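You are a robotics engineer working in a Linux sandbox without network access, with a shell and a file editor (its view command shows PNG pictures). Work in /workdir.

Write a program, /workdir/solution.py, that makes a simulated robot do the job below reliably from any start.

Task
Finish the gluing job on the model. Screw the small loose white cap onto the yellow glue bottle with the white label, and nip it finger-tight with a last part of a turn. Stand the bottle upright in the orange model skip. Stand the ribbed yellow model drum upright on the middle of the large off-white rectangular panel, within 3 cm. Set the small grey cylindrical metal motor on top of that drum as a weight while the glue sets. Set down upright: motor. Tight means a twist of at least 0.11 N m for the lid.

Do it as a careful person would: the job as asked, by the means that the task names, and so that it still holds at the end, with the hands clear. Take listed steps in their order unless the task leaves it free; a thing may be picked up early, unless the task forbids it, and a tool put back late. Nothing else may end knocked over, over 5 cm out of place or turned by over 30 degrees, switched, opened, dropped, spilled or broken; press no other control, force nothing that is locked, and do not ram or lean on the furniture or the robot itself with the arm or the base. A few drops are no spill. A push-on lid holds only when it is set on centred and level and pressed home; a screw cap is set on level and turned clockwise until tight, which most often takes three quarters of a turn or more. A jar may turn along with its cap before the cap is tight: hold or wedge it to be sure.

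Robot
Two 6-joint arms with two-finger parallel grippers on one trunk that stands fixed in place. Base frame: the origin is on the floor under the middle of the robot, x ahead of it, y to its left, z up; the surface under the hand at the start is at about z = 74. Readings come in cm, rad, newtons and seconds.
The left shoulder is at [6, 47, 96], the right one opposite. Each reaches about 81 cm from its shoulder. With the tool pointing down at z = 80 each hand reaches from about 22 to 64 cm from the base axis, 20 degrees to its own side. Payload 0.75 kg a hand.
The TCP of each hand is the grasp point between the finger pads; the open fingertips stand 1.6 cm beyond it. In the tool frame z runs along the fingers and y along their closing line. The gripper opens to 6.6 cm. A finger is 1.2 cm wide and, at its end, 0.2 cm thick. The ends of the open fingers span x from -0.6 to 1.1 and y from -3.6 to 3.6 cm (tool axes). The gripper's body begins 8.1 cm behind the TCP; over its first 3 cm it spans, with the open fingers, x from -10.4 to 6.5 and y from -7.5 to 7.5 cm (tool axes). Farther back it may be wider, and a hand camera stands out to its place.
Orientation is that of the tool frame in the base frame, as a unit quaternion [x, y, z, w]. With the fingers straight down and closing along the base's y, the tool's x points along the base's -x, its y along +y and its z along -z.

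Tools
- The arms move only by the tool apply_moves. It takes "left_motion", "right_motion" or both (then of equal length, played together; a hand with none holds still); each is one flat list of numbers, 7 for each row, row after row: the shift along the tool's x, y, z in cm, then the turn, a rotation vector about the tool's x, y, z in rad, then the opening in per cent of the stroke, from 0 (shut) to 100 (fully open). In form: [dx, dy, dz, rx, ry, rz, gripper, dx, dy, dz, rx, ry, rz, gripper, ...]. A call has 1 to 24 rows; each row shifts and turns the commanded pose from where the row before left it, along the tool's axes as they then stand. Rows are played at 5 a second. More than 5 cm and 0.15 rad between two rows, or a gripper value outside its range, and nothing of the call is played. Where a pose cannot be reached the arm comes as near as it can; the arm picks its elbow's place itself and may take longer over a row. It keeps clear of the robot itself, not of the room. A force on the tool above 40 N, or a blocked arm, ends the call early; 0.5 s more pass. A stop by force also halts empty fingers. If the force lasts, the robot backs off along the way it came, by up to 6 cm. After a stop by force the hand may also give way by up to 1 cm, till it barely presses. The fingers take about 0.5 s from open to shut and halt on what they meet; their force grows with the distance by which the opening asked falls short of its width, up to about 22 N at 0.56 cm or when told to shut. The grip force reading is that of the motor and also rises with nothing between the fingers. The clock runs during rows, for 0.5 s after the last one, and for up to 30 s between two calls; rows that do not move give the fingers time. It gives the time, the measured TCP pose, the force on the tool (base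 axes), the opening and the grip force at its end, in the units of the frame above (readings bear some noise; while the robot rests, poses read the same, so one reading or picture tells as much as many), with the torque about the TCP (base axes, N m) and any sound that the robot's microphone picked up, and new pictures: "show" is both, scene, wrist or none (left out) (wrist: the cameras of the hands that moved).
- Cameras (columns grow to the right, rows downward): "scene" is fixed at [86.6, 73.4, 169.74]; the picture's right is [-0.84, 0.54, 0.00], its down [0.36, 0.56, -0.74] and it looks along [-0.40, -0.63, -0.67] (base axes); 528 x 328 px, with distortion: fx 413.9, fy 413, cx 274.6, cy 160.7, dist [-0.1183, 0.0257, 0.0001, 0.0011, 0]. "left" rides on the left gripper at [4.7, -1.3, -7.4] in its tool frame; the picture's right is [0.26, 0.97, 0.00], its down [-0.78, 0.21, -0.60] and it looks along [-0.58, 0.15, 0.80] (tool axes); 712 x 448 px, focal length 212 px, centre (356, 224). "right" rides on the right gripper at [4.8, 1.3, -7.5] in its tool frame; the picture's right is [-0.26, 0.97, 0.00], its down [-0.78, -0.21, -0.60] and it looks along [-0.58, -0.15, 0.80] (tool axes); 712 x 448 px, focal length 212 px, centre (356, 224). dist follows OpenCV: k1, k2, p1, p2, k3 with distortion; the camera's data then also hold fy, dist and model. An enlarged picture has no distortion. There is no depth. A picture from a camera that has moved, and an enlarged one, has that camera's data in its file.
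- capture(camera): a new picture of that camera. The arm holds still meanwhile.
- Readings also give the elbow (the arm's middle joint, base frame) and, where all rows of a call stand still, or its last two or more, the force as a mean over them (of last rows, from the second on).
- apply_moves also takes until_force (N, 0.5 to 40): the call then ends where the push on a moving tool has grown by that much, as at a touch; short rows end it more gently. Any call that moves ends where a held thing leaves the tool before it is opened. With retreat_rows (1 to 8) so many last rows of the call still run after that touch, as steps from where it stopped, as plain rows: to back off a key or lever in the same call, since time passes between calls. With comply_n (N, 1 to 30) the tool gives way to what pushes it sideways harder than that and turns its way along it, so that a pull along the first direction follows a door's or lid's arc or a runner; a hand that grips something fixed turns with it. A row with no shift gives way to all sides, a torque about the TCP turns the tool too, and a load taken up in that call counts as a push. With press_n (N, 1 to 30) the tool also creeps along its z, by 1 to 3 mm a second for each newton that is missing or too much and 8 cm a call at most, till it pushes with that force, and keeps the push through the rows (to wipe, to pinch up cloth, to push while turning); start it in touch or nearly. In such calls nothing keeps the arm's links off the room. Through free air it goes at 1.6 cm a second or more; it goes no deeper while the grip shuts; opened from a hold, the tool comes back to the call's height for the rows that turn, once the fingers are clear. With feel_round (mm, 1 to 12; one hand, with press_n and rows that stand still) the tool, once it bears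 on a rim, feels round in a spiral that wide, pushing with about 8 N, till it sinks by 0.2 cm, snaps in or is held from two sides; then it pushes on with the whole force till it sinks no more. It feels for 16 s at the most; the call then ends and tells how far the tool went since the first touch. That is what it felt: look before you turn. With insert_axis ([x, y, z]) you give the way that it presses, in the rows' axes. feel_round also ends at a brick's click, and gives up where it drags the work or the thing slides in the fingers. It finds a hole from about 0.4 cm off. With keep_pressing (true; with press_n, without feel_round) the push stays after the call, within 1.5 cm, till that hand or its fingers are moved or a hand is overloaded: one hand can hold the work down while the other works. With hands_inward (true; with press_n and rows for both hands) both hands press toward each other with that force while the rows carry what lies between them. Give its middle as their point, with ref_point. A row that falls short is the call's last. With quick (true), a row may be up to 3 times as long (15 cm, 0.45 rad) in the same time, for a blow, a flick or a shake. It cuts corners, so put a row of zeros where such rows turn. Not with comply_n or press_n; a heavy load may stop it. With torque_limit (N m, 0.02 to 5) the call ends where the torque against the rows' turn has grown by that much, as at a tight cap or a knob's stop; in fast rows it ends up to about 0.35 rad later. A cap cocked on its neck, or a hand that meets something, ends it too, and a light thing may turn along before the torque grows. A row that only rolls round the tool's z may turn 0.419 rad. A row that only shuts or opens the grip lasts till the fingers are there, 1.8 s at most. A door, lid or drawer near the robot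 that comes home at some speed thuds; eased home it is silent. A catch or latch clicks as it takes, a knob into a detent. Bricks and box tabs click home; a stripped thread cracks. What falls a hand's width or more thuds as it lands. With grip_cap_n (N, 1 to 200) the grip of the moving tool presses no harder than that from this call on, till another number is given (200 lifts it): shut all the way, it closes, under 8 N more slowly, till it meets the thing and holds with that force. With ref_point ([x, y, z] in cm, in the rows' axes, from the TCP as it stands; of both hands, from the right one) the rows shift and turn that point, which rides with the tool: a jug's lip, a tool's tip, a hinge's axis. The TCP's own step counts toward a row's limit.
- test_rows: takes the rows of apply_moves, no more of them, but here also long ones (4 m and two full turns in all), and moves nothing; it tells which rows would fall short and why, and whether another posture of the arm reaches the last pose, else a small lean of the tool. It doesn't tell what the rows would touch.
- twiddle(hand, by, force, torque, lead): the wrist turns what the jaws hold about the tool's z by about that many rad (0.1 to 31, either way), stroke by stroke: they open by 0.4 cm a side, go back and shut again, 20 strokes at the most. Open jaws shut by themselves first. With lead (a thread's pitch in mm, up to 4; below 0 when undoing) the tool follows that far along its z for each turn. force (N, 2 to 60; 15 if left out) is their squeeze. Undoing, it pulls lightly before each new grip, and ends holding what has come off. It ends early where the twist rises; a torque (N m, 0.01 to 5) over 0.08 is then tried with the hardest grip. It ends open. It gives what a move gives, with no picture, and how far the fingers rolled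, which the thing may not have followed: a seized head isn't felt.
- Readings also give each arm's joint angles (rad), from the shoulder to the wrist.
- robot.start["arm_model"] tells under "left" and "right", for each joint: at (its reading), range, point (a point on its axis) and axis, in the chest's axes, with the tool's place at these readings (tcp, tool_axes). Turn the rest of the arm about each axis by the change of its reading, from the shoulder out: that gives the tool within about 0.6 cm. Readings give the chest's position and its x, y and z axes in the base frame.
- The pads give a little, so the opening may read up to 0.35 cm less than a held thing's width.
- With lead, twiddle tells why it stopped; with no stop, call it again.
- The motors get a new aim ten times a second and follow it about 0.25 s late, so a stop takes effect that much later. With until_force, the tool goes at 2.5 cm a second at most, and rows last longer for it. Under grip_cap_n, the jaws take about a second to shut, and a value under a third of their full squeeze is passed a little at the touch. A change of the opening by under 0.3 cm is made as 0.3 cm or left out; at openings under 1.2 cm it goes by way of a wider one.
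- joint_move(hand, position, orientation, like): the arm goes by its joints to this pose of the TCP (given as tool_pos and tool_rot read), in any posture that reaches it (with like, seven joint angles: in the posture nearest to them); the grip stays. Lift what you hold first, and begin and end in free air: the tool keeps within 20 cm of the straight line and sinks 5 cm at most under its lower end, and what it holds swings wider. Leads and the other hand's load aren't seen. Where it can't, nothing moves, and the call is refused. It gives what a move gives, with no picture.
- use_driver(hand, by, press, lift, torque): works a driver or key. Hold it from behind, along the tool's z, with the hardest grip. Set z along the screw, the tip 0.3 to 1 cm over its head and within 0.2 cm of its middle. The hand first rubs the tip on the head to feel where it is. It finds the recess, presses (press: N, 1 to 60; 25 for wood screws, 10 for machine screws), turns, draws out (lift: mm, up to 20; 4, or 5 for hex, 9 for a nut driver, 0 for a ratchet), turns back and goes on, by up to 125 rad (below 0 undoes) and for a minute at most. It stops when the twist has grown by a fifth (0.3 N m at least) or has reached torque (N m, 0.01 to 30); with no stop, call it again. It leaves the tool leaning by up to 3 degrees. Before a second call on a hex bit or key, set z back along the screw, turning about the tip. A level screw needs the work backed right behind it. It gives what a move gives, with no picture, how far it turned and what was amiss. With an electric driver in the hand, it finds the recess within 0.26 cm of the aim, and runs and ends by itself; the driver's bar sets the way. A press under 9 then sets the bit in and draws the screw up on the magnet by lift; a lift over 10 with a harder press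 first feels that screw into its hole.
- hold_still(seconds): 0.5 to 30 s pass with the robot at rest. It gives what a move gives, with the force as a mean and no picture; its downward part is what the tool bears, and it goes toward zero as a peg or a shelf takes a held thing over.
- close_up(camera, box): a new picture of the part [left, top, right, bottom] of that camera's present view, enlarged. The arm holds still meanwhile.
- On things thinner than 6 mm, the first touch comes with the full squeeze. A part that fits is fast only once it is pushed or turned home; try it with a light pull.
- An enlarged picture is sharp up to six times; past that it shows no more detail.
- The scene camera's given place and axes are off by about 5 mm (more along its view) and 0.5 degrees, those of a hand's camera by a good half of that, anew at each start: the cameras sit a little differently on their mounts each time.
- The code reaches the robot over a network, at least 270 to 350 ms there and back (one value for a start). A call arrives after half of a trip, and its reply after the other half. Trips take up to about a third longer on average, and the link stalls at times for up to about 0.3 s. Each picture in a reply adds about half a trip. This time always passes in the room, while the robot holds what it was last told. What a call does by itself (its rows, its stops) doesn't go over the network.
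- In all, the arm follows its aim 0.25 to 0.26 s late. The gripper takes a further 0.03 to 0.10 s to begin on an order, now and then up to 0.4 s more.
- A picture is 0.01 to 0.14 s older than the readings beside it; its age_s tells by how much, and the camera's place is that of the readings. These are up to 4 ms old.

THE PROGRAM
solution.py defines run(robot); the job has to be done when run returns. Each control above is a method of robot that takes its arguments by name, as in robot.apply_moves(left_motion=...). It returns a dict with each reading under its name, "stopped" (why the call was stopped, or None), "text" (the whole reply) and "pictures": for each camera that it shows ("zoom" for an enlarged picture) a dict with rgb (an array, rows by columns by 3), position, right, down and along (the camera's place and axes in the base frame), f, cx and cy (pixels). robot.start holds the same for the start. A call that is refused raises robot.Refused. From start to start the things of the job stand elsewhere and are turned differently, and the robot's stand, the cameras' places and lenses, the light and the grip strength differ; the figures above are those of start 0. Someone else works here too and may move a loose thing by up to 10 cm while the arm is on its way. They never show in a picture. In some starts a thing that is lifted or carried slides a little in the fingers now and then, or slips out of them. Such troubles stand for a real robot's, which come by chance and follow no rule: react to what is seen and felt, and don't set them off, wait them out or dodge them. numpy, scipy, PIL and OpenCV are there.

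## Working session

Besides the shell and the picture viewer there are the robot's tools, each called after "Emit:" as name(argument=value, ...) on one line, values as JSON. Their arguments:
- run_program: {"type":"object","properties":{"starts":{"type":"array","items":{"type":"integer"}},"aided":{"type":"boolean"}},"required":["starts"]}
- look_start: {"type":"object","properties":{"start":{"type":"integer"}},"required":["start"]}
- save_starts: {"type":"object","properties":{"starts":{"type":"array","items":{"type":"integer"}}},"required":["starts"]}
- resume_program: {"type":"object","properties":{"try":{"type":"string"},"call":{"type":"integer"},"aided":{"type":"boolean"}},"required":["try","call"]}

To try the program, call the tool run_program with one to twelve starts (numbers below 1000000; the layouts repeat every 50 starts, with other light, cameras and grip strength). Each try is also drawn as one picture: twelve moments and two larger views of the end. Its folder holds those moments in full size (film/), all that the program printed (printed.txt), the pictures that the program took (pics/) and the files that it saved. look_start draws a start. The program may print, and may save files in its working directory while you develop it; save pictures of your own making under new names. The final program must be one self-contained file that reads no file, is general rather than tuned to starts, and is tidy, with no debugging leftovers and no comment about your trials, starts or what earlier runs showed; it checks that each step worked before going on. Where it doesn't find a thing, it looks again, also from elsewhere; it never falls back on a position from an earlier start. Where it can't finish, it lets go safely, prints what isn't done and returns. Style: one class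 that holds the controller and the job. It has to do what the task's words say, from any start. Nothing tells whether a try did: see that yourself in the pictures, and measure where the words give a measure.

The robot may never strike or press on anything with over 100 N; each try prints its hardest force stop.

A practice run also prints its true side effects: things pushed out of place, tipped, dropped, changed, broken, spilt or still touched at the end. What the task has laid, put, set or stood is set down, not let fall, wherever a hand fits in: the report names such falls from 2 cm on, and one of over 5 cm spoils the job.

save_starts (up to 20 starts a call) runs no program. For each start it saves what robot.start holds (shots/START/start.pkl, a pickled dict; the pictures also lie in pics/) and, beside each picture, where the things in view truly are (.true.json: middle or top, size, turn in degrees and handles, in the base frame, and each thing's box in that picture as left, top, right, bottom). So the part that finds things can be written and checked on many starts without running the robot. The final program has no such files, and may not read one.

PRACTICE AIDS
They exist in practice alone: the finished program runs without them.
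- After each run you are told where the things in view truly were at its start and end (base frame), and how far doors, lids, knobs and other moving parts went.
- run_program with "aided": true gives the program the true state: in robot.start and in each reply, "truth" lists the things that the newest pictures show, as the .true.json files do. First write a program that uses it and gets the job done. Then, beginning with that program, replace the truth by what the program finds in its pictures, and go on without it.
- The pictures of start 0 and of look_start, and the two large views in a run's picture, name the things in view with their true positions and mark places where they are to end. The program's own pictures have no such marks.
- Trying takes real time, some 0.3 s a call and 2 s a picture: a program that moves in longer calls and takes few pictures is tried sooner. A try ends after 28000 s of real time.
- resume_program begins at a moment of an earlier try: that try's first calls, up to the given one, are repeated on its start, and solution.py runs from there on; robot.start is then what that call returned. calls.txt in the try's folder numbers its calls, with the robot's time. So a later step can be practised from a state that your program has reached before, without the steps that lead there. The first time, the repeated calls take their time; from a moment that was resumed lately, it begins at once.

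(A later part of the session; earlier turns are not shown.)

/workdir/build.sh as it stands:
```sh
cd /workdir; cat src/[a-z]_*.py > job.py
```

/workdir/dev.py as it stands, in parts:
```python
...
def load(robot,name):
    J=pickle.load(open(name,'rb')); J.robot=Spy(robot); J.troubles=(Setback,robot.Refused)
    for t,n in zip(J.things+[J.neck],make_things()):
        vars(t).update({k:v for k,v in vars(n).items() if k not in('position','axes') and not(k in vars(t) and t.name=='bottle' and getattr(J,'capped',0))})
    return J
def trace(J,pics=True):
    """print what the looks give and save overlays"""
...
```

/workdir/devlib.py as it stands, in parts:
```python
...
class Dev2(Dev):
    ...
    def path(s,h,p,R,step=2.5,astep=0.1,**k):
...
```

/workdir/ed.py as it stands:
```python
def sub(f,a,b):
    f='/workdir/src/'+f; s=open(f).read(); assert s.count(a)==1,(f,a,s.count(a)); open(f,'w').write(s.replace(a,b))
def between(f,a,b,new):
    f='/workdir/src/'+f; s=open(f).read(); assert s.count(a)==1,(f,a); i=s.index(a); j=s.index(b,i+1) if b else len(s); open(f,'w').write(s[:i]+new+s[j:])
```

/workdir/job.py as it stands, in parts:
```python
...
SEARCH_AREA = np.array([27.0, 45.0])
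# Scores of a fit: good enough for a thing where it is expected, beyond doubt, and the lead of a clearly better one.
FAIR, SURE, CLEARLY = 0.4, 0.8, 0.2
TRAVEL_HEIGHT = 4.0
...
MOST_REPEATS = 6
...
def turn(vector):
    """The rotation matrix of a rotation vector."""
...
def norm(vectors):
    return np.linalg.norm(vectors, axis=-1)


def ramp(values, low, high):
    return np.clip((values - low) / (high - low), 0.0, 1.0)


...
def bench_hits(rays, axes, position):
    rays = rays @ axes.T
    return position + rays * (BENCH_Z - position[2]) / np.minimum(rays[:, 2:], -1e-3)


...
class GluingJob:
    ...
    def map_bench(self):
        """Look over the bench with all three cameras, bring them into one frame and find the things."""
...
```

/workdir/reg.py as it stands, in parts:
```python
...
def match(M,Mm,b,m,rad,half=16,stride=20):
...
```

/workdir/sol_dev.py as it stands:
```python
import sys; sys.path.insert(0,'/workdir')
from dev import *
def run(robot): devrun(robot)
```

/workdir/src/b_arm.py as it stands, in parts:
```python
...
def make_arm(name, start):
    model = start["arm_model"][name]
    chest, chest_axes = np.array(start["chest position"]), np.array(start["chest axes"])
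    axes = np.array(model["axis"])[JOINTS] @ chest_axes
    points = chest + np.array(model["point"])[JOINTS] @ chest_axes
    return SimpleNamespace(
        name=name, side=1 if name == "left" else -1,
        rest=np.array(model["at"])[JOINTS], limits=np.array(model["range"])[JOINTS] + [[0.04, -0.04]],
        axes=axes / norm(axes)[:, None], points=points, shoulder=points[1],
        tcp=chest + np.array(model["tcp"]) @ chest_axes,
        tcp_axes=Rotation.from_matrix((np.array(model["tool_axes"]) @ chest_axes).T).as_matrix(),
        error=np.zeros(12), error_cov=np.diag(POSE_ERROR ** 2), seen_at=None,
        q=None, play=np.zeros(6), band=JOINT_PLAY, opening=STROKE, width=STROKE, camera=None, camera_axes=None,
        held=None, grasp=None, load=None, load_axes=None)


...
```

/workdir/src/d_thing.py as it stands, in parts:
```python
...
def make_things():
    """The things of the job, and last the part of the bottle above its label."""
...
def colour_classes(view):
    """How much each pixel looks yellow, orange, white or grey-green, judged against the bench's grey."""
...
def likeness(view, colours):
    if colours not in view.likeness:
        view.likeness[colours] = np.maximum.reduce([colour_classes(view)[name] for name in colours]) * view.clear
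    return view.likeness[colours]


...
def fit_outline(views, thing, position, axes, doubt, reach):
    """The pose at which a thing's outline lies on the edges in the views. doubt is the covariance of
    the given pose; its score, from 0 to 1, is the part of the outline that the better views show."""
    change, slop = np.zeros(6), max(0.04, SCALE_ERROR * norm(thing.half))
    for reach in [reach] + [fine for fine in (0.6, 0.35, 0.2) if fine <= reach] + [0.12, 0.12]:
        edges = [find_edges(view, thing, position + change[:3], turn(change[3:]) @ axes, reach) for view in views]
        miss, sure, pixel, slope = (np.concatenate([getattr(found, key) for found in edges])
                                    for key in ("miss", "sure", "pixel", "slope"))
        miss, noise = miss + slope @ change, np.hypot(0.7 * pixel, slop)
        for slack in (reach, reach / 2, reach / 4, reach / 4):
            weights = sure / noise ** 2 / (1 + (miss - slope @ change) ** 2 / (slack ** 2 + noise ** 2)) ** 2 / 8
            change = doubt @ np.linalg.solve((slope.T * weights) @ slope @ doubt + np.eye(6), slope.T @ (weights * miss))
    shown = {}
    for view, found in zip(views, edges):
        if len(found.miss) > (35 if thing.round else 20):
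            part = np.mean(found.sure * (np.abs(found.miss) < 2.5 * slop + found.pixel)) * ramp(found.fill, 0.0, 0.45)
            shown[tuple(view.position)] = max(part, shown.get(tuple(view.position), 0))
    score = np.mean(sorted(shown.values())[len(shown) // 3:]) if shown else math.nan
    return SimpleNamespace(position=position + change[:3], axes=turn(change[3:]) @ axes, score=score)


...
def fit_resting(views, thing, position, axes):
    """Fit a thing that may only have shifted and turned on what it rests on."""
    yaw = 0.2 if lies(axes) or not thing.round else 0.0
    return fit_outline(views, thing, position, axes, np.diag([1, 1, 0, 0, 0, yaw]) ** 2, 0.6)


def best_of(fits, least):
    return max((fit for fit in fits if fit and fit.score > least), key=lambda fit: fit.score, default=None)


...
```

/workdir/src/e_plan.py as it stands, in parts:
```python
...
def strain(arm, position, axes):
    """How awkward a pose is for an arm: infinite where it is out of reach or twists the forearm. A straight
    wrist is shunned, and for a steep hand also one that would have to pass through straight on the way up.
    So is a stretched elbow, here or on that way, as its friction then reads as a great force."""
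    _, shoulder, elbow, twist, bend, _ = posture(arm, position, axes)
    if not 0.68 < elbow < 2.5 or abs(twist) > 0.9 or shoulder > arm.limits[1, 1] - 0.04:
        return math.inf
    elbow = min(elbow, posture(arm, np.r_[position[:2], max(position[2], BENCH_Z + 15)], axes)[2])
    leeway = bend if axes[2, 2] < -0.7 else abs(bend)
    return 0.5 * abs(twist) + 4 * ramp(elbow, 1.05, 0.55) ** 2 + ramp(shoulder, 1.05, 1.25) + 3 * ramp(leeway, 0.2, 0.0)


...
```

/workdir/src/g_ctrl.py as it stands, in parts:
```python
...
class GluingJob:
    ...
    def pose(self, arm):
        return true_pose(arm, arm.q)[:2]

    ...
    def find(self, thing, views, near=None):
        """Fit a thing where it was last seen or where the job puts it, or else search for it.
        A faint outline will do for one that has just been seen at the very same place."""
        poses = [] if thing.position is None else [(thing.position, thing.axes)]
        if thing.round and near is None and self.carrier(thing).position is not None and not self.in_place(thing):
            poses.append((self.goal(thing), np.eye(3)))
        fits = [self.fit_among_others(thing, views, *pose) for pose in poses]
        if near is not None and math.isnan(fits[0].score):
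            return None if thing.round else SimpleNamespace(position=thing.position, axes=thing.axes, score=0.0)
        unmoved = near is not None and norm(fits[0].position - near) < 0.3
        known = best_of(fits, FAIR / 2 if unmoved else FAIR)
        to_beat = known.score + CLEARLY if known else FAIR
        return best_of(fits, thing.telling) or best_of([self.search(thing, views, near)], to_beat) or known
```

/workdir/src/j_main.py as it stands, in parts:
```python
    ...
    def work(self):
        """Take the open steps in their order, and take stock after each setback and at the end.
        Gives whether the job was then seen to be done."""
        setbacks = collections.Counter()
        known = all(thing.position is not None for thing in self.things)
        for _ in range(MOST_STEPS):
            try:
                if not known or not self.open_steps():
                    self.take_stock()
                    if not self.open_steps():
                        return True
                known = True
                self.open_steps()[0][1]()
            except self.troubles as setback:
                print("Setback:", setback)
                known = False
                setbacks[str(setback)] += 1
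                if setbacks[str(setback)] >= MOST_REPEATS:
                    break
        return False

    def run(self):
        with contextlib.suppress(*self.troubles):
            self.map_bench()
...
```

```bash
cd /workdir; cat > t35.py <<'E'
from ed import *
sub('d_thing.py','''    shown = {}
    for view, found in zip(views, edges):
        if len(found.miss) > (35 if thing.round else 20):
            part = np.mean(found.sure * (np.abs(found.miss) < 2.5 * slop + found.pixel)) * ramp(found.fill, 0.0, 0.45)
            shown[tuple(view.position)] = max(part, shown.get(tuple(view.position), 0))
    score = np.mean(sorted(shown.values())[len(shown) // 3:]) if shown else math.nan
    return SimpleNamespace(position=position + change[:3], axes=turn(change[3:]) @ axes, score=score)
''','''    shown, edged = {}, 0.0
    for view, found in zip(views, edges):
        if len(found.miss) > (35 if thing.round else 20):
            part = np.mean(found.sure * (np.abs(found.miss) < 2.5 * slop + found.pixel))
            shown[tuple(view.position)] = max(part * ramp(found.fill, 0.0, 0.45), shown.get(tuple(view.position), 0))
            edged = max(edged, part)
    score = np.mean(sorted(shown.values())[len(shown) // 3:]) if shown else math.nan
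    return SimpleNamespace(position=position + change[:3], axes=turn(change[3:]) @ axes, score=score, edged=edged)
''')
sub('d_thing.py','''    the given pose; its score, from 0 to 1, is the part of the outline that the better views show."""''',
'''    the given pose. Its score, from 0 to 1, is the part of the outline that the better views show, filled
    with the thing's colour; edged is the part that the best view shows, however it is filled."""''')
sub('g_ctrl.py','''        unmoved = near is not None and norm(fits[0].position - near) < 0.3
        known = best_of(fits, FAIR / 2 if unmoved else FAIR)
''','''        unmoved = near is not None and norm(fits[0].position - near) < 0.3 and fits[0].edged > FAIR / 2
        known = fits[0] if unmoved else best_of(fits, FAIR)
''')
sub('b_arm.py','''held=None, grasp=None, load=None, load_axes=None)''','''held=None, grasp=None, load=None, load_axes=None, mishaps=[])''')
sub('e_plan.py','''    So is a stretched elbow, here or on that way, as its friction then reads as a great force."""''',
'''    So is a stretched elbow, here or on that way, as its friction then reads as a great force, and a pose
    like one at which a step keeps failing."""''')
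sub('e_plan.py','''    return 0.5 * abs(twist) + 4 * ramp(elbow, 1.05, 0.55) ** 2 + ramp(shoulder, 1.05, 1.25) + 3 * ramp(leeway, 0.2, 0.0)
''','''    mishaps = sum(norm((place - position)[:2]) < 3 and np.trace(turned.T @ axes) > 2.7 for place, turned in arm.mishaps)
    return (0.5 * abs(twist) + 4 * ramp(elbow, 1.05, 0.55) ** 2 + ramp(shoulder, 1.05, 1.25) + 3 * ramp(leeway, 0.2, 0.0)
            + 1.5 * mishaps)
''')
sub('j_main.py','''                if setbacks[str(setback)] >= MOST_REPEATS:
                    break
''','''                if setbacks[str(setback)] >= MOST_REPEATS:
                    break
                if setbacks[str(setback)] > 1:
                    for arm in self.arms:
                        arm.mishaps.append(self.pose(arm))
''')
E
python t35.py; sh build.sh; cat > t36.py <<'E'
import sys,glob; sys.path.insert(0,'/workdir')
from dev import *
rng=np.random.default_rng(0)
T={t.name:t for t in make_things()}
res={}
for f in sorted(glob.glob('runs/0[67]*/last*.pkl')):
    try: L=pickle.load(open(f,'rb'))
    except Exception as e: continue
    V=L[-1][0][0]
    if len(V)!=1: continue
    v=V[0]
    if v.position[2]>95: continue
    hit=bench_hits(np.array([[0,-0.2,1.]]),v.axes,v.position)[0]
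    for n in ('motor','cap','drum','bottle'):
        for k in range(8):
            p=hit+np.r_[rng.uniform(-6,6,2),0]
            fit=fit_resting([v],T[n],p,np.eye(3))
            if not np.isnan(fit.score): res.setdefault(n,[]).append((fit.edged,norm(fit.position-p),fit.score))
for n,r in res.items():
    r=np.array(r); u=r[r[:,1]<0.3]; print(n,len(r),len(u),'edged of unmoved top',np.sort(u[:,0])[::-1][:8],'scores',u[np.argsort(-u[:,0])[:8],2])
for k in (219,247,274,301,328,355):
    L=pickle.load(open('runs/072_start167/last%d.pkl'%k,'rb'))
    a=[a for a,f in L if a[1].name=='motor'][0]
    fit=fit_resting(a[0],a[1],a[2],a[3]); print(k,a[2],fit.position,fit.score,fit.edged)
E
python t36.py
```

```text
motor 162 101 edged of unmoved top [0.31 0.22 0.21 0.21 0.16 0.15 0.13 0.12] scores [0.2  0.   0.   0.08 0.   0.   0.   0.02]
cap 173 104 edged of unmoved top [0.43 0.24 0.24 0.24 0.22 0.21 0.19 0.18] scores [0.16 0.   0.   0.   0.07 0.   0.   0.  ]
drum 168 141 edged of unmoved top [0.14 0.09 0.08 0.04 0.03 0.03 0.03 0.02] scores [0.11 0.   0.   0.   0.   0.   0.   0.  ]
bottle 163 90 edged of unmoved top [0.27 0.27 0.26 0.25 0.24 0.22 0.21 0.21] scores [0.18 0.   0.06 0.04 0.   0.   0.11 0.  ]
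219 [ 32.94 -13.28  74.  ] [ 32.9  -13.17  74.  ] 0.05011992265499633 0.44332897670308363
247 [ 32.89 -13.29  74.  ] [ 32.98 -13.17  74.  ] 0.041308618464216504 0.48131677796326106
274 [ 32.88 -13.26  74.  ] [ 32.93 -13.18  74.  ] 0.0 0.3908472030552205
301 [ 32.91 -13.24  74.  ] [ 32.97 -13.21  74.  ] 0.09404504118058811 0.5072963870671203
328 [ 32.91 -13.24  74.  ] [ 32.93 -13.23  74.  ] 0.034544211425905094 0.4839692787242588
355 [ 32.91 -13.27  74.  ] [ 32.91 -13.23  74.  ] 0.07075322249784706 0.46898326107843014
```

```bash
cd /workdir; cat > t35.py <<'E'
from ed import *
sub('a_head.py','''# Scores of a fit: good enough for a thing where it is expected, beyond doubt, and the lead of a clearly better one.
FAIR, SURE, CLEARLY = 0.4, 0.8, 0.2''','''# Scores of a fit: enough for a thing just seen at the same place, enough for one where it is expected,
# beyond doubt, and the lead of a clearly better one.
FAINT, FAIR, SURE, CLEARLY = 0.27, 0.4, 0.8, 0.2''')
sub('g_ctrl.py','fits[0].edged > FAIR / 2','fits[0].edged > FAINT')
E
python t35.py; sh build.sh; grep -n "edged\|mishaps" job.py; cat dev.py | grep -n "def load" -A6
```

```text
151:        held=None, grasp=None, load=None, load_axes=None, mishaps=[])
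598:    with the thing's colour; edged is the part that the best view shows, however it is filled."""
608:    shown, edged = {}, 0.0
613:            edged = max(edged, part)
615:    return SimpleNamespace(position=position + change[:3], axes=turn(change[3:]) @ axes, score=score, edged=edged)
744:    mishaps = sum(norm((place - position)[:2]) < 3 and np.trace(turned.T @ axes) > 2.7 for place, turned in arm.mishaps)
746:            + 1.5 * mishaps)
1103:        unmoved = near is not None and norm(fits[0].position - near) < 0.3 and fits[0].edged > FAINT
1685:                        arm.mishaps.append(self.pose(arm))
38:def load(robot,name):
39-    J=pickle.load(open(name,'rb')); J.robot=Spy(robot); J.troubles=(Setback,robot.Refused)
40-    for t,n in zip(J.things+[J.neck],make_things()):
41-        vars(t).update({k:v for k,v in vars(n).items() if k not in('position','axes') and not(k in vars(t) and t.name=='bottle' and getattr(J,'capped',0))})
42-    return J
43-def trace(J,pics=True):
44-    """print what the looks give and save overlays"""
```

Emit:
run_program(starts=[167,178,179,180,181,182,183,184,185,186,187,188], aided=true)

```text
start 167: the simulator could not run this start; take another

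start 178: the program ran to its end; ended at 494 s after 260 calls; force stops 0; side effects: none; picture: runs/073_start178/film.png
truly, at the start (base frame, cm): glue bottle middle [46.9, -16.3, 78.9], turned 84.0 degrees; model skip middle [58.0, -19.5, 76.3], turned 0.0 degrees; yellow model drum middle [47.5, -22.7, 77.1], turned -81.0 degrees; spare floor panel middle [43.1, 19.4, 74.4], turned 66.0 degrees; drive motor middle [46.9, -4.1, 76.8], turned 121.0 degrees; lid middle [49.0, 2.0, 74.8], turned -90.0 degrees
truly, at the end (base frame, cm): glue bottle middle [57.9, -19.6, 79.3], turned 55.0 degrees; model skip middle [58.0, -19.5, 76.3], turned 0.0 degrees; yellow model drum middle [43.2, 19.3, 77.9], turned -27.0 degrees; spare floor panel middle [43.1, 19.4, 74.4], turned 66.0 degrees; drive motor middle [43.1, 19.3, 83.9], turned 136.0 degrees; near cab door middle [27.5, -74.5, 89.9], turned to 0.0 degrees (shut 0.0, open 80.0); stray screw middle [51.4, 34.3, 74.2], turned -111.0 degrees; far cab door middle [44.9, -74.5, 89.9], turned to 0.0 degrees (shut 0.0, open 80.0); spare wheel middle [57.0, -44.5, 75.1], turned -90.0 degrees; stray screw middle [53.2, -25.7, 74.2], turned -106.0 degrees; lid middle [57.9, -19.6, 83.7], turned -97.0 degrees; loading ramp middle [57.0, 47.7, 74.6], turned -90.0 degrees; truck front wheels middle [36.2, -76.5, 78.3], turned to -0.0 degrees (shut 0.0, open 360.0); green battery middle [58.0, -55.0, 75.0], turned -86.0 degrees; model truck middle [36.2, -95.7, 88.5], turned -90.0 degrees
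truly, parts that move: near cab door turns from 0 (shut) to 80 (open) degrees: 0 at the start, 0 to 0 on the way, 0 at the end; far cab door turns from 0 (shut) to 80 (open) degrees: 0 at the start, 0 to 0 on the way, 0 at the end; truck front wheels turns from 0 (shut) to 360 (open) degrees: -0 at the start, -0 to -0 on the way, -0 at the end
bottle r l0 c0.5 [ 46. -16.]>[38. -6.] | cap l l35 c2.9 [48.  2.]>[ 30. -14.] | set_cap_on@98 | tighten@131 cap-268 bottle-4 T0.44 | bottle r l10 c0.6 [38. -6.]>[ 57. -19.] | drum r l0 c0.0 [ 47. -23.]>[32.  0.] | drum l l0 c0.1 [32.  0.]>[43. 20.] | motor l l28 c2.0 [46. -4.]>[43. 20.] | take_stock@260
open: []

start 179: the simulator could not run this start; take another

start 180: the simulator could not run this start; take another

start 181: the program ran to its end; ended at 632 s after 342 calls; force stops 0; side effects: none; picture: runs/073_start181/film.png
truly, at the start (base frame, cm): glue bottle middle [35.8, 4.0, 78.9], turned -101.0 degrees; model skip middle [53.0, -14.5, 76.3], turned 0.0 degrees; yellow model drum middle [45.3, -4.3, 77.1], turned 157.0 degrees; spare floor panel middle [35.6, 26.1, 74.4], turned -48.0 degrees; drive motor middle [34.8, -2.0, 76.8], turned 96.0 degrees; lid middle [44.0, 7.0, 74.8], turned -90.0 degrees; stray screw middle [48.0, 20.5, 74.2], turned -35.0 degrees; stray screw middle [49.1, -33.1, 74.2], turned 20.0 degrees; model timber middle [61.0, -22.5, 74.7], turned -104.0 degrees; cup of nuts middle [65.5, -13.5, 77.0], turned -90.0 degrees; yellow duster middle [62.3, 0.6, 74.0], its own corners [[52.3, 11.0, 74.1], [51.7, -8.8, 74.1], [71.6, -9.4, 74.2], [72.2, 10.3, 74.1]], 100% lying open; model timber middle [58.5, -28.8, 74.7], turned -85.0 degrees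; model timber middle [60.0, -31.0, 74.7], turned -86.0 degrees; spare wheel middle [52.0, -39.5, 75.1], turned -90.0 degrees; paint brush middle [61.4, 14.1, 74.5], turned 5.0 degrees
truly, at the end (base frame, cm): glue bottle middle [53.1, -14.3, 79.3], turned -155.0 degrees; model skip middle [53.0, -14.5, 76.3], turned 0.0 degrees; yellow model drum middle [35.9, 25.9, 77.9], turned 114.0 degrees; spare floor panel middle [35.6, 26.1, 74.4], turned -48.0 degrees; drive motor middle [35.9, 25.8, 83.9], turned 113.0 degrees; near cab door middle [22.5, -69.5, 89.9], turned to 0.0 degrees (shut 0.0, open 80.0); far cab door middle [39.9, -69.5, 89.9], turned to 0.0 degrees (shut 0.0, open 80.0); spare wheel middle [52.0, -39.5, 75.1], turned -90.0 degrees; green battery middle [53.0, -50.0, 75.0], turned -86.0 degrees; loading ramp middle [52.0, 52.7, 74.6], turned -90.0 degrees; truck front wheels middle [31.2, -71.5, 78.3], turned to -0.0 degrees (shut 0.0, open 360.0); stray screw middle [48.2, -20.7, 74.2], turned -106.0 degrees; model truck middle [31.2, -90.7, 88.5], turned -90.0 degrees; stray screw middle [48.0, 20.5, 74.2], turned -35.0 degrees; lid middle [53.1, -14.3, 83.7], turned 104.0 degrees; model timber middle [58.5, -28.8, 74.7], turned -85.0 degrees
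truly, parts that move: near cab door turns from 0 (shut) to 80 (open) degrees: 0 at the start, 0 to 0 on the way, 0 at the end; far cab door turns from 0 (shut) to 80 (open) degrees: 0 at the start, 0 to 0 on the way, 0 at the end; truck front wheels turns from 0 (shut) to 360 (open) degrees: -0 at the start, -0 to -0 on the way, -0 at the end
bottle l l0 c0.0 [35.  3.]>[26. -2.] | set_cap_on@78 | tighten@111 cap-270 bottle0 T0.44 | bottle r l10 c0.7 [26. -2.]>[ 52. -16.] | !! carry @138: the bottle has slid in the fingers | take_stock@164 | bottle r l10 c0.5 [ 34. -10.]>[ 52. -16.] | drum l l28 c2.5 [45. -5.]>[35. 25.] | motor l l10 c0.5 [34. -3.]>[35. 25.] | !! carry @232: the motor has slid in the fingers | take_stock@258 | motor l l0 c0.0 [38.  7.]>[35. 25.] | !! carry @272: the left arm stopped: stopped in row 7 (left hand): the held thing left the tool; the commanded pose is now the measured one | take_stock@297 | motor l l0 c0.0 [38. 12.]>[35. 25.] | take_stock@342
open: []

start 182: the program ran to its end; ended at 529 s after 281 calls; force stops 0; side effects: none; picture: runs/073_start182/film.png
truly, at the start (base frame, cm): glue bottle middle [44.2, -7.8, 78.9], turned -9.0 degrees; model skip middle [58.0, -19.5, 76.3], turned 0.0 degrees; yellow model drum middle [27.6, -13.1, 77.1], turned 118.0 degrees; spare floor panel middle [33.3, 16.1, 74.4], turned -147.0 degrees; drive motor middle [33.0, 2.2, 76.8], turned 111.0 degrees; lid middle [49.0, 2.0, 74.8], turned -90.0 degrees; stray screw middle [54.1, -38.1, 74.2], turned 20.0 degrees; spare wheel middle [57.0, -44.5, 75.1], turned -90.0 degrees; model timber middle [63.5, -33.8, 74.7], turned -85.0 degrees; paint brush middle [66.4, 9.1, 74.5], turned 5.0 degrees; model timber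 middle [66.0, -27.5, 74.7], turned -104.0 degrees; model timber middle [65.0, -36.0, 74.7], turned -86.0 degrees; yellow duster middle [67.3, -4.4, 74.0], its own corners [[57.3, 6.0, 74.1], [56.7, -13.8, 74.1], [76.6, -14.4, 74.2], [77.2, 5.3, 74.1]], 100% lying open; paint stirrer middle [69.1, 13.4, 74.4], turned -10.0 degrees; cup of nuts middle [70.5, -18.5, 77.0], turned -90.0 degrees
truly, at the end (base frame, cm): glue bottle middle [57.8, -19.4, 79.3], turned -27.0 degrees; model skip middle [58.0, -19.5, 76.3], turned 0.0 degrees; yellow model drum middle [33.5, 16.0, 77.9], turned 161.0 degrees; spare floor panel middle [33.3, 16.1, 74.4], turned -147.0 degrees; drive motor middle [33.5, 16.0, 83.9], turned 121.0 degrees; near cab door middle [27.5, -74.5, 89.9], turned to 0.0 degrees (shut 0.0, open 80.0); far cab door middle [44.9, -74.5, 89.9], turned to 0.0 degrees (shut 0.0, open 80.0); stray screw middle [53.2, -25.7, 74.2], turned -106.0 degrees; spare wheel middle [57.0, -44.5, 75.1], turned -90.0 degrees; loading ramp middle [57.0, 47.7, 74.6], turned -90.0 degrees; lid middle [57.8, -19.4, 83.7], turned -128.0 degrees; truck front wheels middle [36.2, -76.5, 78.3], turned to -0.0 degrees (shut 0.0, open 360.0)
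truly, parts that move: near cab door turns from 0 (shut) to 80 (open) degrees: 0 at the start, 0 to 0 on the way, 0 at the end; far cab door turns from 0 (shut) to 80 (open) degrees: 0 at the start, 0 to 0 on the way, 0 at the end; truck front wheels turns from 0 (shut) to 360 (open) degrees: -0 at the start, -0 to -0 on the way, -0 at the end
bottle r l0 c0.1 [44. -8.]>[ 40. -16.] | cap r l28 c2.3 [49.  2.]>[ 46. -26.] | set_cap_on@100 | tighten@133 cap-341 bottle0 T0.48 | bottle r l10 c0.6 [ 40. -16.]>[ 58. -20.] | drum l l28 c2.4 [ 28. -13.]>[34. 16.] | !! pick_up @170: the drum has been moved | take_stock@191 | drum r l0 c0.0 [ 30. -19.]>[32. -4.] | drum l l10 c0.7 [32. -4.]>[34. 16.] | motor l l0 c0.0 [33.  2.]>[34. 16.] | take_stock@281
open: []

start 183: the simulator could not run this start; take another

start 184: the program ran to its end; ended at 580 s after 310 calls; force stops 0; side effects: none; picture: runs/073_start184/film.png
truly, at the start (base frame, cm): glue bottle middle [51.7, -5.1, 78.9], turned -166.0 degrees; model skip middle [63.0, -14.5, 76.3], turned 0.0 degrees; yellow model drum middle [37.1, -20.7, 77.1], turned -166.0 degrees; spare floor panel middle [41.8, 20.1, 74.4], turned 79.0 degrees; drive motor middle [41.2, 1.7, 76.8], turned -23.0 degrees; lid middle [54.0, 7.0, 74.8], turned -90.0 degrees
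truly, at the end (base frame, cm): glue bottle middle [63.6, -14.1, 79.3], turned -179.0 degrees; model skip middle [63.0, -14.5, 76.3], turned 0.0 degrees; yellow model drum middle [42.2, 19.8, 77.9], turned -98.0 degrees; spare floor panel middle [41.8, 20.1, 74.4], turned 79.0 degrees; drive motor middle [42.2, 19.7, 83.9], turned -3.0 degrees; near cab door middle [32.5, -69.5, 89.9], turned to 0.0 degrees (shut 0.0, open 80.0); far cab door middle [49.9, -69.5, 89.9], turned to 0.0 degrees (shut 0.0, open 80.0); truck front wheels middle [41.2, -71.5, 78.3], turned to -0.0 degrees (shut 0.0, open 360.0); model truck middle [41.2, -90.7, 88.5], turned -90.0 degrees; stray screw middle [59.1, -33.1, 74.2], turned 20.0 degrees
truly, parts that move: near cab door turns from 0 (shut) to 80 (open) degrees: 0 at the start, 0 to 0 on the way, 0 at the end; far cab door turns from 0 (shut) to 80 (open) degrees: 0 at the start, 0 to 0 on the way, 0 at the end; truck front wheels turns from 0 (shut) to 360 (open) degrees: -0 at the start, -0 to -0 on the way, -0 at the end
bottle r l20 c1.6 [52. -6.]>[36.  6.] | cap l l20 c1.3 [54.  7.]>[50. 14.] | set_cap_on@113 | tighten@147 cap-273 bottle2 T0.44 | bottle r l35 c2.2 [36.  6.]>[ 63. -15.] | drum r l0 c0.0 [ 37. -21.]>[36. -4.] | drum l l10 c1.2 [36. -4.]>[42. 20.] | motor l l10 c0.5 [41.  1.]>[42. 20.] | !! pick_up @243: the motor has been moved | take_stock@264 | motor l l28 c1.5 [42. -6.]>[42. 20.] | take_stock@310
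open: []

start 185: the program ran to its end; ended at 485 s after 268 calls; force stops 0; side effects: none; picture: runs/073_start185/film.png
truly, at the start (base frame, cm): glue bottle middle [40.6, -7.8, 78.9], turned -14.0 degrees; model skip middle [63.0, -19.5, 76.3], turned 0.0 degrees; yellow model drum middle [52.1, -14.1, 77.1], turned -33.0 degrees; spare floor panel middle [37.3, 13.3, 74.4], turned -169.0 degrees; drive motor middle [34.5, -4.3, 76.8], turned -10.0 degrees; lid middle [54.0, 2.0, 74.8], turned -90.0 degrees
truly, at the end (base frame, cm): glue bottle middle [62.8, -19.4, 79.3], turned -17.0 degrees; model skip middle [63.0, -19.5, 76.3], turned 0.0 degrees; yellow model drum middle [37.6, 13.3, 77.9], turned -8.0 degrees; spare floor panel middle [37.3, 13.3, 74.4], turned -169.0 degrees; drive motor middle [37.5, 13.2, 83.9], turned 4.0 degrees; near cab door middle [32.5, -74.5, 89.9], turned to 0.0 degrees (shut 0.0, open 80.0); stray screw middle [59.1, -38.1, 74.2], turned 20.0 degrees; far cab door middle [49.9, -74.5, 89.9], turned to 0.0 degrees (shut 0.0, open 80.0)
truly, parts that move: near cab door turns from 0 (shut) to 80 (open) degrees: 0 at the start, 0 to 0 on the way, 0 at the end; far cab door turns from 0 (shut) to 80 (open) degrees: 0 at the start, 0 to 0 on the way, 0 at the end
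bottle r l10 c0.8 [41. -8.]>[36.  2.] | bottle r l10 c0.5 [36.  2.]>[42. -4.] | cap r l35 c6.2 [54.  2.]>[ 36. -14.] | set_cap_on@125 | tighten@162 cap-285 bottle-3 T0.51 | bottle r l20 c1.4 [42. -4.]>[ 63. -20.] | drum r l35 c2.2 [ 52. -14.]>[37. 13.] | motor l l10 c0.9 [34. -4.]>[37. 13.] | take_stock@268
open: []

start 186: the program ran to its end; ended at 431 s after 217 calls; force stops 0; side effects: none; picture: runs/073_start186/film.png
truly, at the start (base frame, cm): glue bottle middle [43.0, -11.4, 78.9], turned 48.0 degrees; model skip middle [53.0, -19.5, 76.3], turned 0.0 degrees; yellow model drum middle [27.3, -2.6, 77.1], turned 173.0 degrees; spare floor panel middle [33.9, 15.4, 74.4], turned 111.0 degrees; drive motor middle [23.8, -9.8, 76.8], turned -145.0 degrees; lid middle [44.0, 2.0, 74.8], turned -90.0 degrees; stray screw middle [48.0, 15.5, 74.2], turned -35.0 degrees; stray screw middle [48.2, -25.7, 74.2], turned -106.0 degrees; stray screw middle [49.1, -38.1, 74.2], turned 20.0 degrees; model timber middle [61.0, -27.5, 74.7], turned -104.0 degrees; model timber middle [58.5, -33.8, 74.7], turned -85.0 degrees; paint brush middle [61.4, 9.1, 74.5], turned 5.0 degrees; cup of nuts middle [65.5, -18.5, 77.0], turned -90.0 degrees; model timber middle [60.0, -36.0, 74.7], turned -86.0 degrees; spare wheel middle [52.0, -44.5, 75.1], turned -90.0 degrees; paint stirrer middle [64.1, 13.4, 74.4], turned -10.0 degrees
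truly, at the end (base frame, cm): glue bottle middle [52.9, -19.4, 79.3], turned 22.0 degrees; model skip middle [53.0, -19.5, 76.3], turned 0.0 degrees; yellow model drum middle [34.2, 14.9, 77.9], turned -172.0 degrees; spare floor panel middle [33.9, 15.4, 74.4], turned 111.0 degrees; drive motor middle [34.1, 14.8, 83.9], turned -63.0 degrees; stray screw middle [46.4, 34.3, 74.2], turned -111.0 degrees; near cab door middle [22.5, -74.5, 89.9], turned to 0.0 degrees (shut 0.0, open 80.0); spare wheel middle [52.0, -44.5, 75.1], turned -90.0 degrees; stray screw middle [48.2, -25.7, 74.2], turned -106.0 degrees; loading ramp middle [52.0, 47.7, 74.6], turned -90.0 degrees; lid middle [52.9, -19.4, 83.7], turned -116.0 degrees; far cab door middle [39.9, -74.5, 89.9], turned to 0.0 degrees (shut 0.0, open 80.0); green battery middle [53.0, -55.0, 75.0], turned -86.0 degrees; stray screw middle [48.0, 15.5, 74.2], turned -35.0 degrees; truck front wheels middle [31.2, -76.5, 78.3], turned to -0.0 degrees (shut 0.0, open 360.0); model timber middle [58.5, -33.8, 74.7], turned -85.0 degrees
truly, parts that move: near cab door turns from 0 (shut) to 80 (open) degrees: 0 at the start, 0 to 0 on the way, 0 at the end; far cab door turns from 0 (shut) to 80 (open) degrees: 0 at the start, 0 to 0 on the way, 0 at the end; truck front wheels turns from 0 (shut) to 360 (open) degrees: -0 at the start, -0 to -0 on the way, -0 at the end
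cap r l20 c1.1 [44.  2.]>[ 40. -22.] | set_cap_on@78 | tighten@115 cap-272 bottle-12 T0.41 | bottle r l0 c0.0 [ 43. -12.]>[ 53. -20.] | drum l l0 c0.0 [27. -3.]>[34. 15.] | motor l l28 c2.8 [ 24. -10.]>[34. 15.] | take_stock@217
open: []

start 187: the program ran to its end; ended at 444 s after 251 calls; force stops 0; side effects: none; picture: runs/073_start187/film.png
truly, at the start (base frame, cm): glue bottle middle [36.5, -3.3, 78.9], turned 101.0 degrees; model skip middle [53.0, -14.5, 76.3], turned 0.0 degrees; yellow model drum middle [34.3, -22.1, 77.1], turned -85.0 degrees; spare floor panel middle [29.9, 17.9, 74.4], turned 64.0 degrees; drive motor middle [42.6, 11.9, 76.8], turned -43.0 degrees; lid middle [44.0, 7.0, 74.8], turned -90.0 degrees; model timber middle [58.5, -28.8, 74.7], turned -85.0 degrees; model timber middle [61.0, -22.5, 74.7], turned -104.0 degrees; spare wheel middle [52.0, -39.5, 75.1], turned -90.0 degrees; cup of nuts middle [65.5, -13.5, 77.0], turned -90.0 degrees; model timber middle [60.0, -31.0, 74.7], turned -86.0 degrees
truly, at the end (base frame, cm): glue bottle middle [52.8, -14.3, 79.3], turned 82.0 degrees; model skip middle [53.0, -14.5, 76.3], turned 0.0 degrees; yellow model drum middle [30.0, 17.7, 77.9], turned -47.0 degrees; spare floor panel middle [29.9, 17.9, 74.4], turned 64.0 degrees; drive motor middle [30.1, 17.8, 83.9], turned -50.0 degrees; near cab door middle [22.5, -69.5, 89.9], turned to 0.0 degrees (shut 0.0, open 80.0); far cab door middle [39.9, -69.5, 89.9], turned to 0.0 degrees (shut 0.0, open 80.0); spare wheel middle [52.0, -39.5, 75.1], turned -90.0 degrees; truck front wheels middle [31.2, -71.5, 78.3], turned to -0.0 degrees (shut 0.0, open 360.0); model truck middle [31.2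, -90.7, 88.5], turned -90.0 degrees; green battery middle [53.0, -50.0, 75.0], turned -86.0 degrees; loading ramp middle [52.0, 52.7, 74.6], turned -90.0 degrees; stray screw middle [48.0, 20.5, 74.2], turned -35.0 degrees; stray screw middle [48.2, -20.7, 74.2], turned -106.0 degrees; lid middle [52.8, -14.3, 83.7], turned 103.0 degrees; model timber middle [58.5, -28.8, 74.7], turned -85.0 degrees
truly, parts that move: near cab door turns from 0 (shut) to 80 (open) degrees: 0 at the start, 0 to 0 on the way, 0 at the end; far cab door turns from 0 (shut) to 80 (open) degrees: 0 at the start, 0 to 0 on the way, 0 at the end; truck front wheels turns from 0 (shut) to 360 (open) degrees: -0 at the start, -0 to -0 on the way, -0 at the end
bottle l l10 c0.7 [37. -3.]>[38.  2.] | set_cap_on@84 | tighten@119 cap-337 bottle0 T0.54 | bottle r l10 c0.9 [38.  2.]>[ 53. -15.] | drum r l0 c0.0 [ 34. -22.]>[28.  0.] | drum l l0 c0.0 [28.  0.]>[30. 18.] | motor l l0 c0.0 [43. 12.]>[30. 18.] | take_stock@251
open: []

start 188: the program ran to its end; ended at 504 s after 257 calls; force stops 0; side effects: none; picture: runs/073_start188/film.png
truly, at the start (base frame, cm): glue bottle middle [47.9, -9.3, 78.9], turned -125.0 degrees; model skip middle [58.0, -19.5, 76.3], turned 0.0 degrees; yellow model drum middle [36.1, -3.1, 77.1], turned 0.0 degrees; spare floor panel middle [32.9, 20.6, 74.4], turned -163.0 degrees; drive motor middle [32.6, -11.1, 76.8], turned -34.0 degrees; lid middle [49.0, 2.0, 74.8], turned -90.0 degrees; stray screw middle [54.1, -38.1, 74.2], turned 20.0 degrees; model timber middle [63.5, -33.8, 74.7], turned -85.0 degrees; spare wheel middle [57.0, -44.5, 75.1], turned -90.0 degrees; model timber middle [66.0, -27.5, 74.7], turned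 -104.0 degrees; model timber middle [65.0, -36.0, 74.7], turned -86.0 degrees; cup of nuts middle [70.5, -18.5, 77.0], turned -90.0 degrees; paint brush middle [66.4, 9.1, 74.5], turned 5.0 degrees
truly, at the end (base frame, cm): glue bottle middle [57.8, -19.6, 79.3], turned 97.0 degrees; model skip middle [58.0, -19.5, 76.3], turned 0.0 degrees; yellow model drum middle [33.5, 20.4, 77.9], turned 15.0 degrees; spare floor panel middle [32.9, 20.6, 74.4], turned -163.0 degrees; drive motor middle [33.5, 20.5, 83.9], turned -12.0 degrees; near cab door middle [27.5, -74.5, 89.9], turned to 0.0 degrees (shut 0.0, open 80.0); stray screw middle [53.2, -25.7, 74.2], turned -106.0 degrees; spare wheel middle [57.0, -44.5, 75.1], turned -90.0 degrees; far cab door middle [44.9, -74.5, 89.9], turned to 0.0 degrees (shut 0.0, open 80.0); lid middle [57.8, -19.6, 83.7], turned 5.0 degrees; loading ramp middle [57.0, 47.7, 74.6], turned -90.0 degrees; green battery middle [58.0, -55.0, 75.0], turned -86.0 degrees; truck front wheels middle [36.2, -76.5, 78.3], turned to -0.0 degrees (shut 0.0, open 360.0)
truly, parts that move: near cab door turns from 0 (shut) to 80 (open) degrees: 0 at the start, 0 to 0 on the way, 0 at the end; far cab door turns from 0 (shut) to 80 (open) degrees: 0 at the start, 0 to 0 on the way, 0 at the end; truck front wheels turns from 0 (shut) to 360 (open) degrees: -0 at the start, -0 to -0 on the way, -0 at the end; drill switch turns from 0 (shut) to 24 (open) degrees: -0 at the start, -0 to -0 on the way, -0 at the end
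bottle r l42 c3.3 [ 47. -10.]>[42. 12.] | cap l l20 c1.9 [49.  1.]>[48. 22.] | set_cap_on@110 | tighten@147 cap-289 bottle-3 T0.41 | bottle r l42 c3.3 [42. 12.]>[ 58. -20.] | drum l l10 c0.7 [36. -4.]>[33. 20.] | motor l l28 c1.5 [ 32. -12.]>[33. 20.] | take_stock@257
open: []
```

```bash
cd /workdir; ls -d runs/073*; for s in 167 179 180 183; do ls runs/073_start$s 2>/dev/null | head -20; done; df -h /workdir /tmp; free -g; du -sh runs data data2 shots v
```

```text
runs/073_start167
runs/073_start178
runs/073_start179
runs/073_start180
runs/073_start181
runs/073_start182
runs/073_start183
runs/073_start184
runs/073_start185
runs/073_start186
runs/073_start187
runs/073_start188
J022.pkl
log.txt
pics
printed.txt
solution.py
J022.pkl
log.txt
pics
printed.txt
solution.py
log.txt
pics
printed.txt
solution.py
J022.pkl
log.txt
pics
printed.txt
solution.py
Filesystem      Size  Used Avail Use% Mounted on
/dev/vda        252G   26G   56G  32% /
/dev/vda        252G   26G   56G  32% /
               total        used        free      shared  buff/cache   available
Mem:               3           0           3           0           0           3
Swap:              0           0           0
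22G	runs
1.7G	data
3.0M	data2
140M	shots
156M	v
```

```bash
cd /workdir; for s in 167 179 180 183; do echo "--- $s"; tail -5 runs/073_start$s/log.txt | cut -c1-200; cat runs/073_start$s/printed.txt | tail -5; ls -la --time-style=full-iso runs/073_start$s runs/073_start$s/pics | tail -12 | cut -c20-; done; dmesg 2>/dev/null | tail -5
```

```text
--- 167
agent    196 1970-01-01 00:00:00.000000000 +0000 022_zoom.json
agent 227682 1970-01-01 00:00:00.000000000 +0000 022_zoom.png
agent    195 1970-01-01 00:00:00.000000000 +0000 023_zoom.json
agent 234289 1970-01-01 00:00:00.000000000 +0000 023_zoom.png
agent    196 1970-01-01 00:00:00.000000000 +0000 024_zoom.json
agent 219330 1970-01-01 00:00:00.000000000 +0000 024_zoom.png
agent    197 1970-01-01 00:00:00.000000000 +0000 025_zoom.json
agent 247561 1970-01-01 00:00:00.000000000 +0000 025_zoom.png
agent    195 1970-01-01 00:00:00.000000000 +0000 026_zoom.json
agent 240993 1970-01-01 00:00:00.000000000 +0000 026_zoom.png
agent    198 1970-01-01 00:00:00.000000000 +0000 027_zoom.json
agent 228715 1970-01-01 00:00:00.000000000 +0000 027_zoom.png
--- 179
agent    193 1970-01-01 00:00:00.000000000 +0000 022_zoom.json
agent 282350 1970-01-01 00:00:00.000000000 +0000 022_zoom.png
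agent    194 1970-01-01 00:00:00.000000000 +0000 023_zoom.json
agent 284239 1970-01-01 00:00:00.000000000 +0000 023_zoom.png
agent    191 1970-01-01 00:00:00.000000000 +0000 024_zoom.json
agent 277967 1970-01-01 00:00:00.000000000 +0000 024_zoom.png
agent    194 1970-01-01 00:00:00.000000000 +0000 025_zoom.json
agent 314980 1970-01-01 00:00:00.000000000 +0000 025_zoom.png
agent    193 1970-01-01 00:00:00.000000000 +0000 026_zoom.json
agent 301531 1970-01-01 00:00:00.000000000 +0000 026_zoom.png
agent    192 1970-01-01 00:00:00.000000000 +0000 027_zoom.json
agent 290846 1970-01-01 00:00:00.000000000 +0000 027_zoom.png
--- 180
agent    196 1970-01-01 00:00:00.000000000 +0000 022_zoom.json
agent 258491 1970-01-01 00:00:00.000000000 +0000 022_zoom.png
agent    195 1970-01-01 00:00:00.000000000 +0000 023_zoom.json
agent 261379 1970-01-01 00:00:00.000000000 +0000 023_zoom.png
agent    194 1970-01-01 00:00:00.000000000 +0000 024_zoom.json
agent 265597 1970-01-01 00:00:00.000000000 +0000 024_zoom.png
agent    195 1970-01-01 00:00:00.000000000 +0000 025_zoom.json
agent 282552 1970-01-01 00:00:00.000000000 +0000 025_zoom.png
agent    195 1970-01-01 00:00:00.000000000 +0000 026_zoom.json
agent 281938 1970-01-01 00:00:00.000000000 +0000 026_zoom.png
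agent    194 1970-01-01 00:00:00.000000000 +0000 027_zoom.json
agent 273675 1970-01-01 00:00:00.000000000 +0000 027_zoom.png
--- 183
agent    193 1970-01-01 00:00:00.000000000 +0000 022_zoom.json
agent 219669 1970-01-01 00:00:00.000000000 +0000 022_zoom.png
agent    193 1970-01-01 00:00:00.000000000 +0000 023_zoom.json
agent 228263 1970-01-01 00:00:00.000000000 +0000 023_zoom.png
agent    193 1970-01-01 00:00:00.000000000 +0000 024_zoom.json
agent 221230 1970-01-01 00:00:00.000000000 +0000 024_zoom.png
agent    194 1970-01-01 00:00:00.000000000 +0000 025_zoom.json
agent 245391 1970-01-01 00:00:00.000000000 +0000 025_zoom.png
agent    194 1970-01-01 00:00:00.000000000 +0000 026_zoom.json
agent 242252 1970-01-01 00:00:00.000000000 +0000 026_zoom.png
agent    193 1970-01-01 00:00:00.000000000 +0000 027_zoom.json
agent 231037 1970-01-01 00:00:00.000000000 +0000 027_zoom.png
```

```bash
cd /workdir; ps aux --sort=-rss | head -5 | cut -c1-160; python - <<'E'
import glob,re
for f in sorted(glob.glob('runs/07[23]*/calls.txt')):
    T=[(int(m[1]),float(m[2]),m[3]) for m in (re.match(r'(\d+) (\S+) s (\S+)',l) for l in open(f)) if m]
    g=sorted(((b[1]-a[1],b[0],b[2]) for a,b in zip(T,T[1:])),reverse=True)[:4]
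    print(f[5:-10],[(round(x,1),n) for x,n,_ in g])
E
sed -n 18,26p runs/073_start178/calls.txt
```

```text
USER       PID %CPU %MEM    VSZ   RSS TTY      STAT START   TIME COMMAND
root         1  0.7  0.3  67860 14652 ?        S<Ll 06:06   6:25 /process_api --firecracker-init --addr 0.0.0.0:2024 --max-ws-buffer-size 32768 --block-local-co
agent    28651  0.0  0.1   7112  4236 ?        R    19:46   0:00 ps aux --sort=-rss
agent      445  0.0  0.0   5976  3488 ?        Ss   06:06   0:01 bash /dev/fd/3
072_start156 [(22.7, 23), (7.7, 207), (5.9, 45), (5.0, 118)]
072_start167 [(23.0, 23), (17.7, 97), (7.1, 242), (7.0, 351)]
072_start170 [(25.4, 23), (7.9, 43), (5.0, 124), (4.7, 91)]
072_start171 [(23.8, 23), (9.0, 44), (5.1, 144), (4.5, 311)]
072_start172 [(23.5, 23), (6.7, 43), (6.4, 134), (6.1, 188)]
072_start173 [(22.5, 23), (5.7, 126), (4.7, 9), (4.7, 220)]
072_start174 [(25.4, 23), (8.7, 41), (5.3, 153), (5.2, 127)]
072_start175 [(14.4, 23), (7.3, 70), (5.4, 183), (5.3, 206)]
072_start176 [(22.4, 23), (8.4, 107), (6.2, 42), (4.9, 129)]
072_start177 [(20.0, 23), (8.9, 110), (6.6, 257), (5.4, 73)]
073_start178 [(8.8, 43), (5.0, 120), (4.7, 247), (4.6, 109)]
073_start181 [(5.9, 116), (5.8, 291), (5.7, 259), (5.7, 298)]
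073_start182 [(21.0, 23), (5.8, 117), (5.4, 127), (5.4, 112)]
073_start184 [(21.6, 23), (6.5, 136), (5.8, 152), (5.6, 265)]
073_start185 [(5.5, 142), (5.3, 262), (5.3, 95), (5.1, 147)]
073_start186 [(25.6, 23), (12.9, 28), (5.4, 99), (4.7, 9)]
073_start187 [(5.8, 124), (4.6, 9), (4.6, 245), (4.4, 16)]
073_start188 [(19.6, 23), (9.5, 110), (5.9, 160), (5.3, 152)]
18 36.8 s close_up
19 37.3 s close_up
20 37.9 s close_up
21 38.5 s close_up
22 39.1 s close_up
23 42.8 s apply_moves
24 44.2 s apply_moves
25 44.9 s capture
26 48.1 s apply_moves
```

```bash
cd /workdir; cat > solution.py <<'E'
import sys,pickle; sys.path.insert(0,'/workdir')
from job import *
class Rec:
    def __init__(s,r): s.r=r; s.start=r.start; s.Refused=r.Refused; s.log=[]
    def __getattr__(s,n):
        f=getattr(s.r,n)
        def g(**k):
            x=f(**k); s.log.append(x); return x
        return g
def run(robot):
    import time,resource
    R=Rec(robot); t=time.process_time(); J=GluingJob(R); J.map_bench()
    print(time.process_time()-t,resource.getrusage(resource.RUSAGE_SELF).ru_maxrss/1024,cv2.getNumThreads())
    pickle.dump((dict(robot.start),[dict(x) for x in R.log]),open('rec.pkl','wb'))
E
```

```text
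(no output)
```

Emit:
run_program(starts=[179], aided=true)

```text
start 179: the program ran to its end; ended at 37 s after 22 calls; force stops 0; side effects: none; picture: runs/074_start179/film.png
truly, at the start (base frame, cm): glue bottle middle [45.3, -10.8, 78.9], turned -131.0 degrees; model skip middle [58.0, -19.5, 76.3], turned 0.0 degrees; yellow model drum middle [31.3, -13.0, 77.1], turned 116.0 degrees; spare floor panel middle [36.0, 15.5, 74.4], turned 32.0 degrees; drive motor middle [37.3, -2.7, 76.8], turned -173.0 degrees; lid middle [49.0, 2.0, 74.8], turned -90.0 degrees; stray screw middle [54.1, -38.1, 74.2], turned 20.0 degrees; spare wheel middle [57.0, -44.5, 75.1], turned -90.0 degrees; model timber middle [63.5, -33.8, 74.7], turned -85.0 degrees; model timber middle [66.0, -27.5, 74.7], turned -104.0 degrees; model timber middle [65.0, -36.0, 74.7], turned -86.0 degrees; paint brush middle [66.4, 9.1, 74.5], turned 5.0 degrees; cup of nuts middle [70.5, -18.5, 77.0], turned -90.0 degrees
truly, at the end (base frame, cm): glue bottle middle [45.3, -10.8, 78.9], turned -131.0 degrees; model skip middle [58.0, -19.5, 76.3], turned 0.0 degrees; yellow model drum middle [31.3, -13.0, 77.1], turned 116.0 degrees; spare floor panel middle [36.0, 15.5, 74.4], turned 32.0 degrees; drive motor middle [37.3, -2.7, 76.8], turned -173.0 degrees; near cab door middle [27.5, -74.5, 89.9], turned to 0.0 degrees (shut 0.0, open 80.0); stray screw middle [53.2, -25.7, 74.2], turned -106.0 degrees; spare wheel middle [57.0, -44.5, 75.1], turned -90.0 degrees; far cab door middle [44.9, -74.5, 89.9], turned to 0.0 degrees (shut 0.0, open 80.0); loading ramp middle [57.0, 47.7, 74.6], turned -90.0 degrees; truck front wheels middle [36.2, -76.5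, 78.3], turned to -0.0 degrees (shut 0.0, open 360.0)
truly, parts that move: near cab door turns from 0 (shut) to 80 (open) degrees: 0 at the start, 0 to 0 on the way, 0 at the end; far cab door turns from 0 (shut) to 80 (open) degrees: 0 at the start, 0 to 0 on the way, 0 at the end; truck front wheels turns from 0 (shut) to 360 (open) degrees: -0 at the start, -0 to -0 on the way, -0 at the end
9.796269921 342.87109375 2
```

```bash
cd /workdir; python - <<'E'
from ed import *
sub('d_thing.py','''        view.likeness[colours] = np.maximum.reduce([colour_classes(view)[name] for name in colours]) * view.clear
''','''        view.likeness = {colours: np.maximum.reduce([colour_classes(view)[name] for name in colours]) * view.clear}
''')
E
sh build.sh; python prof.py job 2>&1 | cut -c1-900 | head -5; du -sh runs/0[0-5]* | awk '{s+=$1} END {print s}'
```

```text
after import 90.55078125
after load 101.79296875
locate_camera 127 224 | locate_camera 127 225 | register 163 225 | register 163 225 | register 163 225 | register 163 225 | register 166 225 | register 169 225 | scene_tilt 169 225 | register 183 225 | register 183 225 | register 183 225 | register 183 225 | register 183 225 | register 183 225 | search panel 283 283 | search skip 283 283 | search drum 283 283 | search bottle 283 283 | search motor 283 283 | search cap 283 283 | bare_bench 298 298 | 
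cpu 10.900463953 peak 297.7734375 now 297.984375
[('panel', [35.668, 15.173, 74.0]), ('skip', [57.812, -19.706, 74.0]), ('drum', [31.183, -13.468, 74.0]), ('bottle', [45.207, -11.162, 74.0]), ('motor', [37.122, -3.089, 74.0]), ('cap', [48.813, 1.716, 74.0])] 328
16015.7
```

```bash
cd /workdir; cp sol_dev.py solution.py
```

```text
(no output)
```

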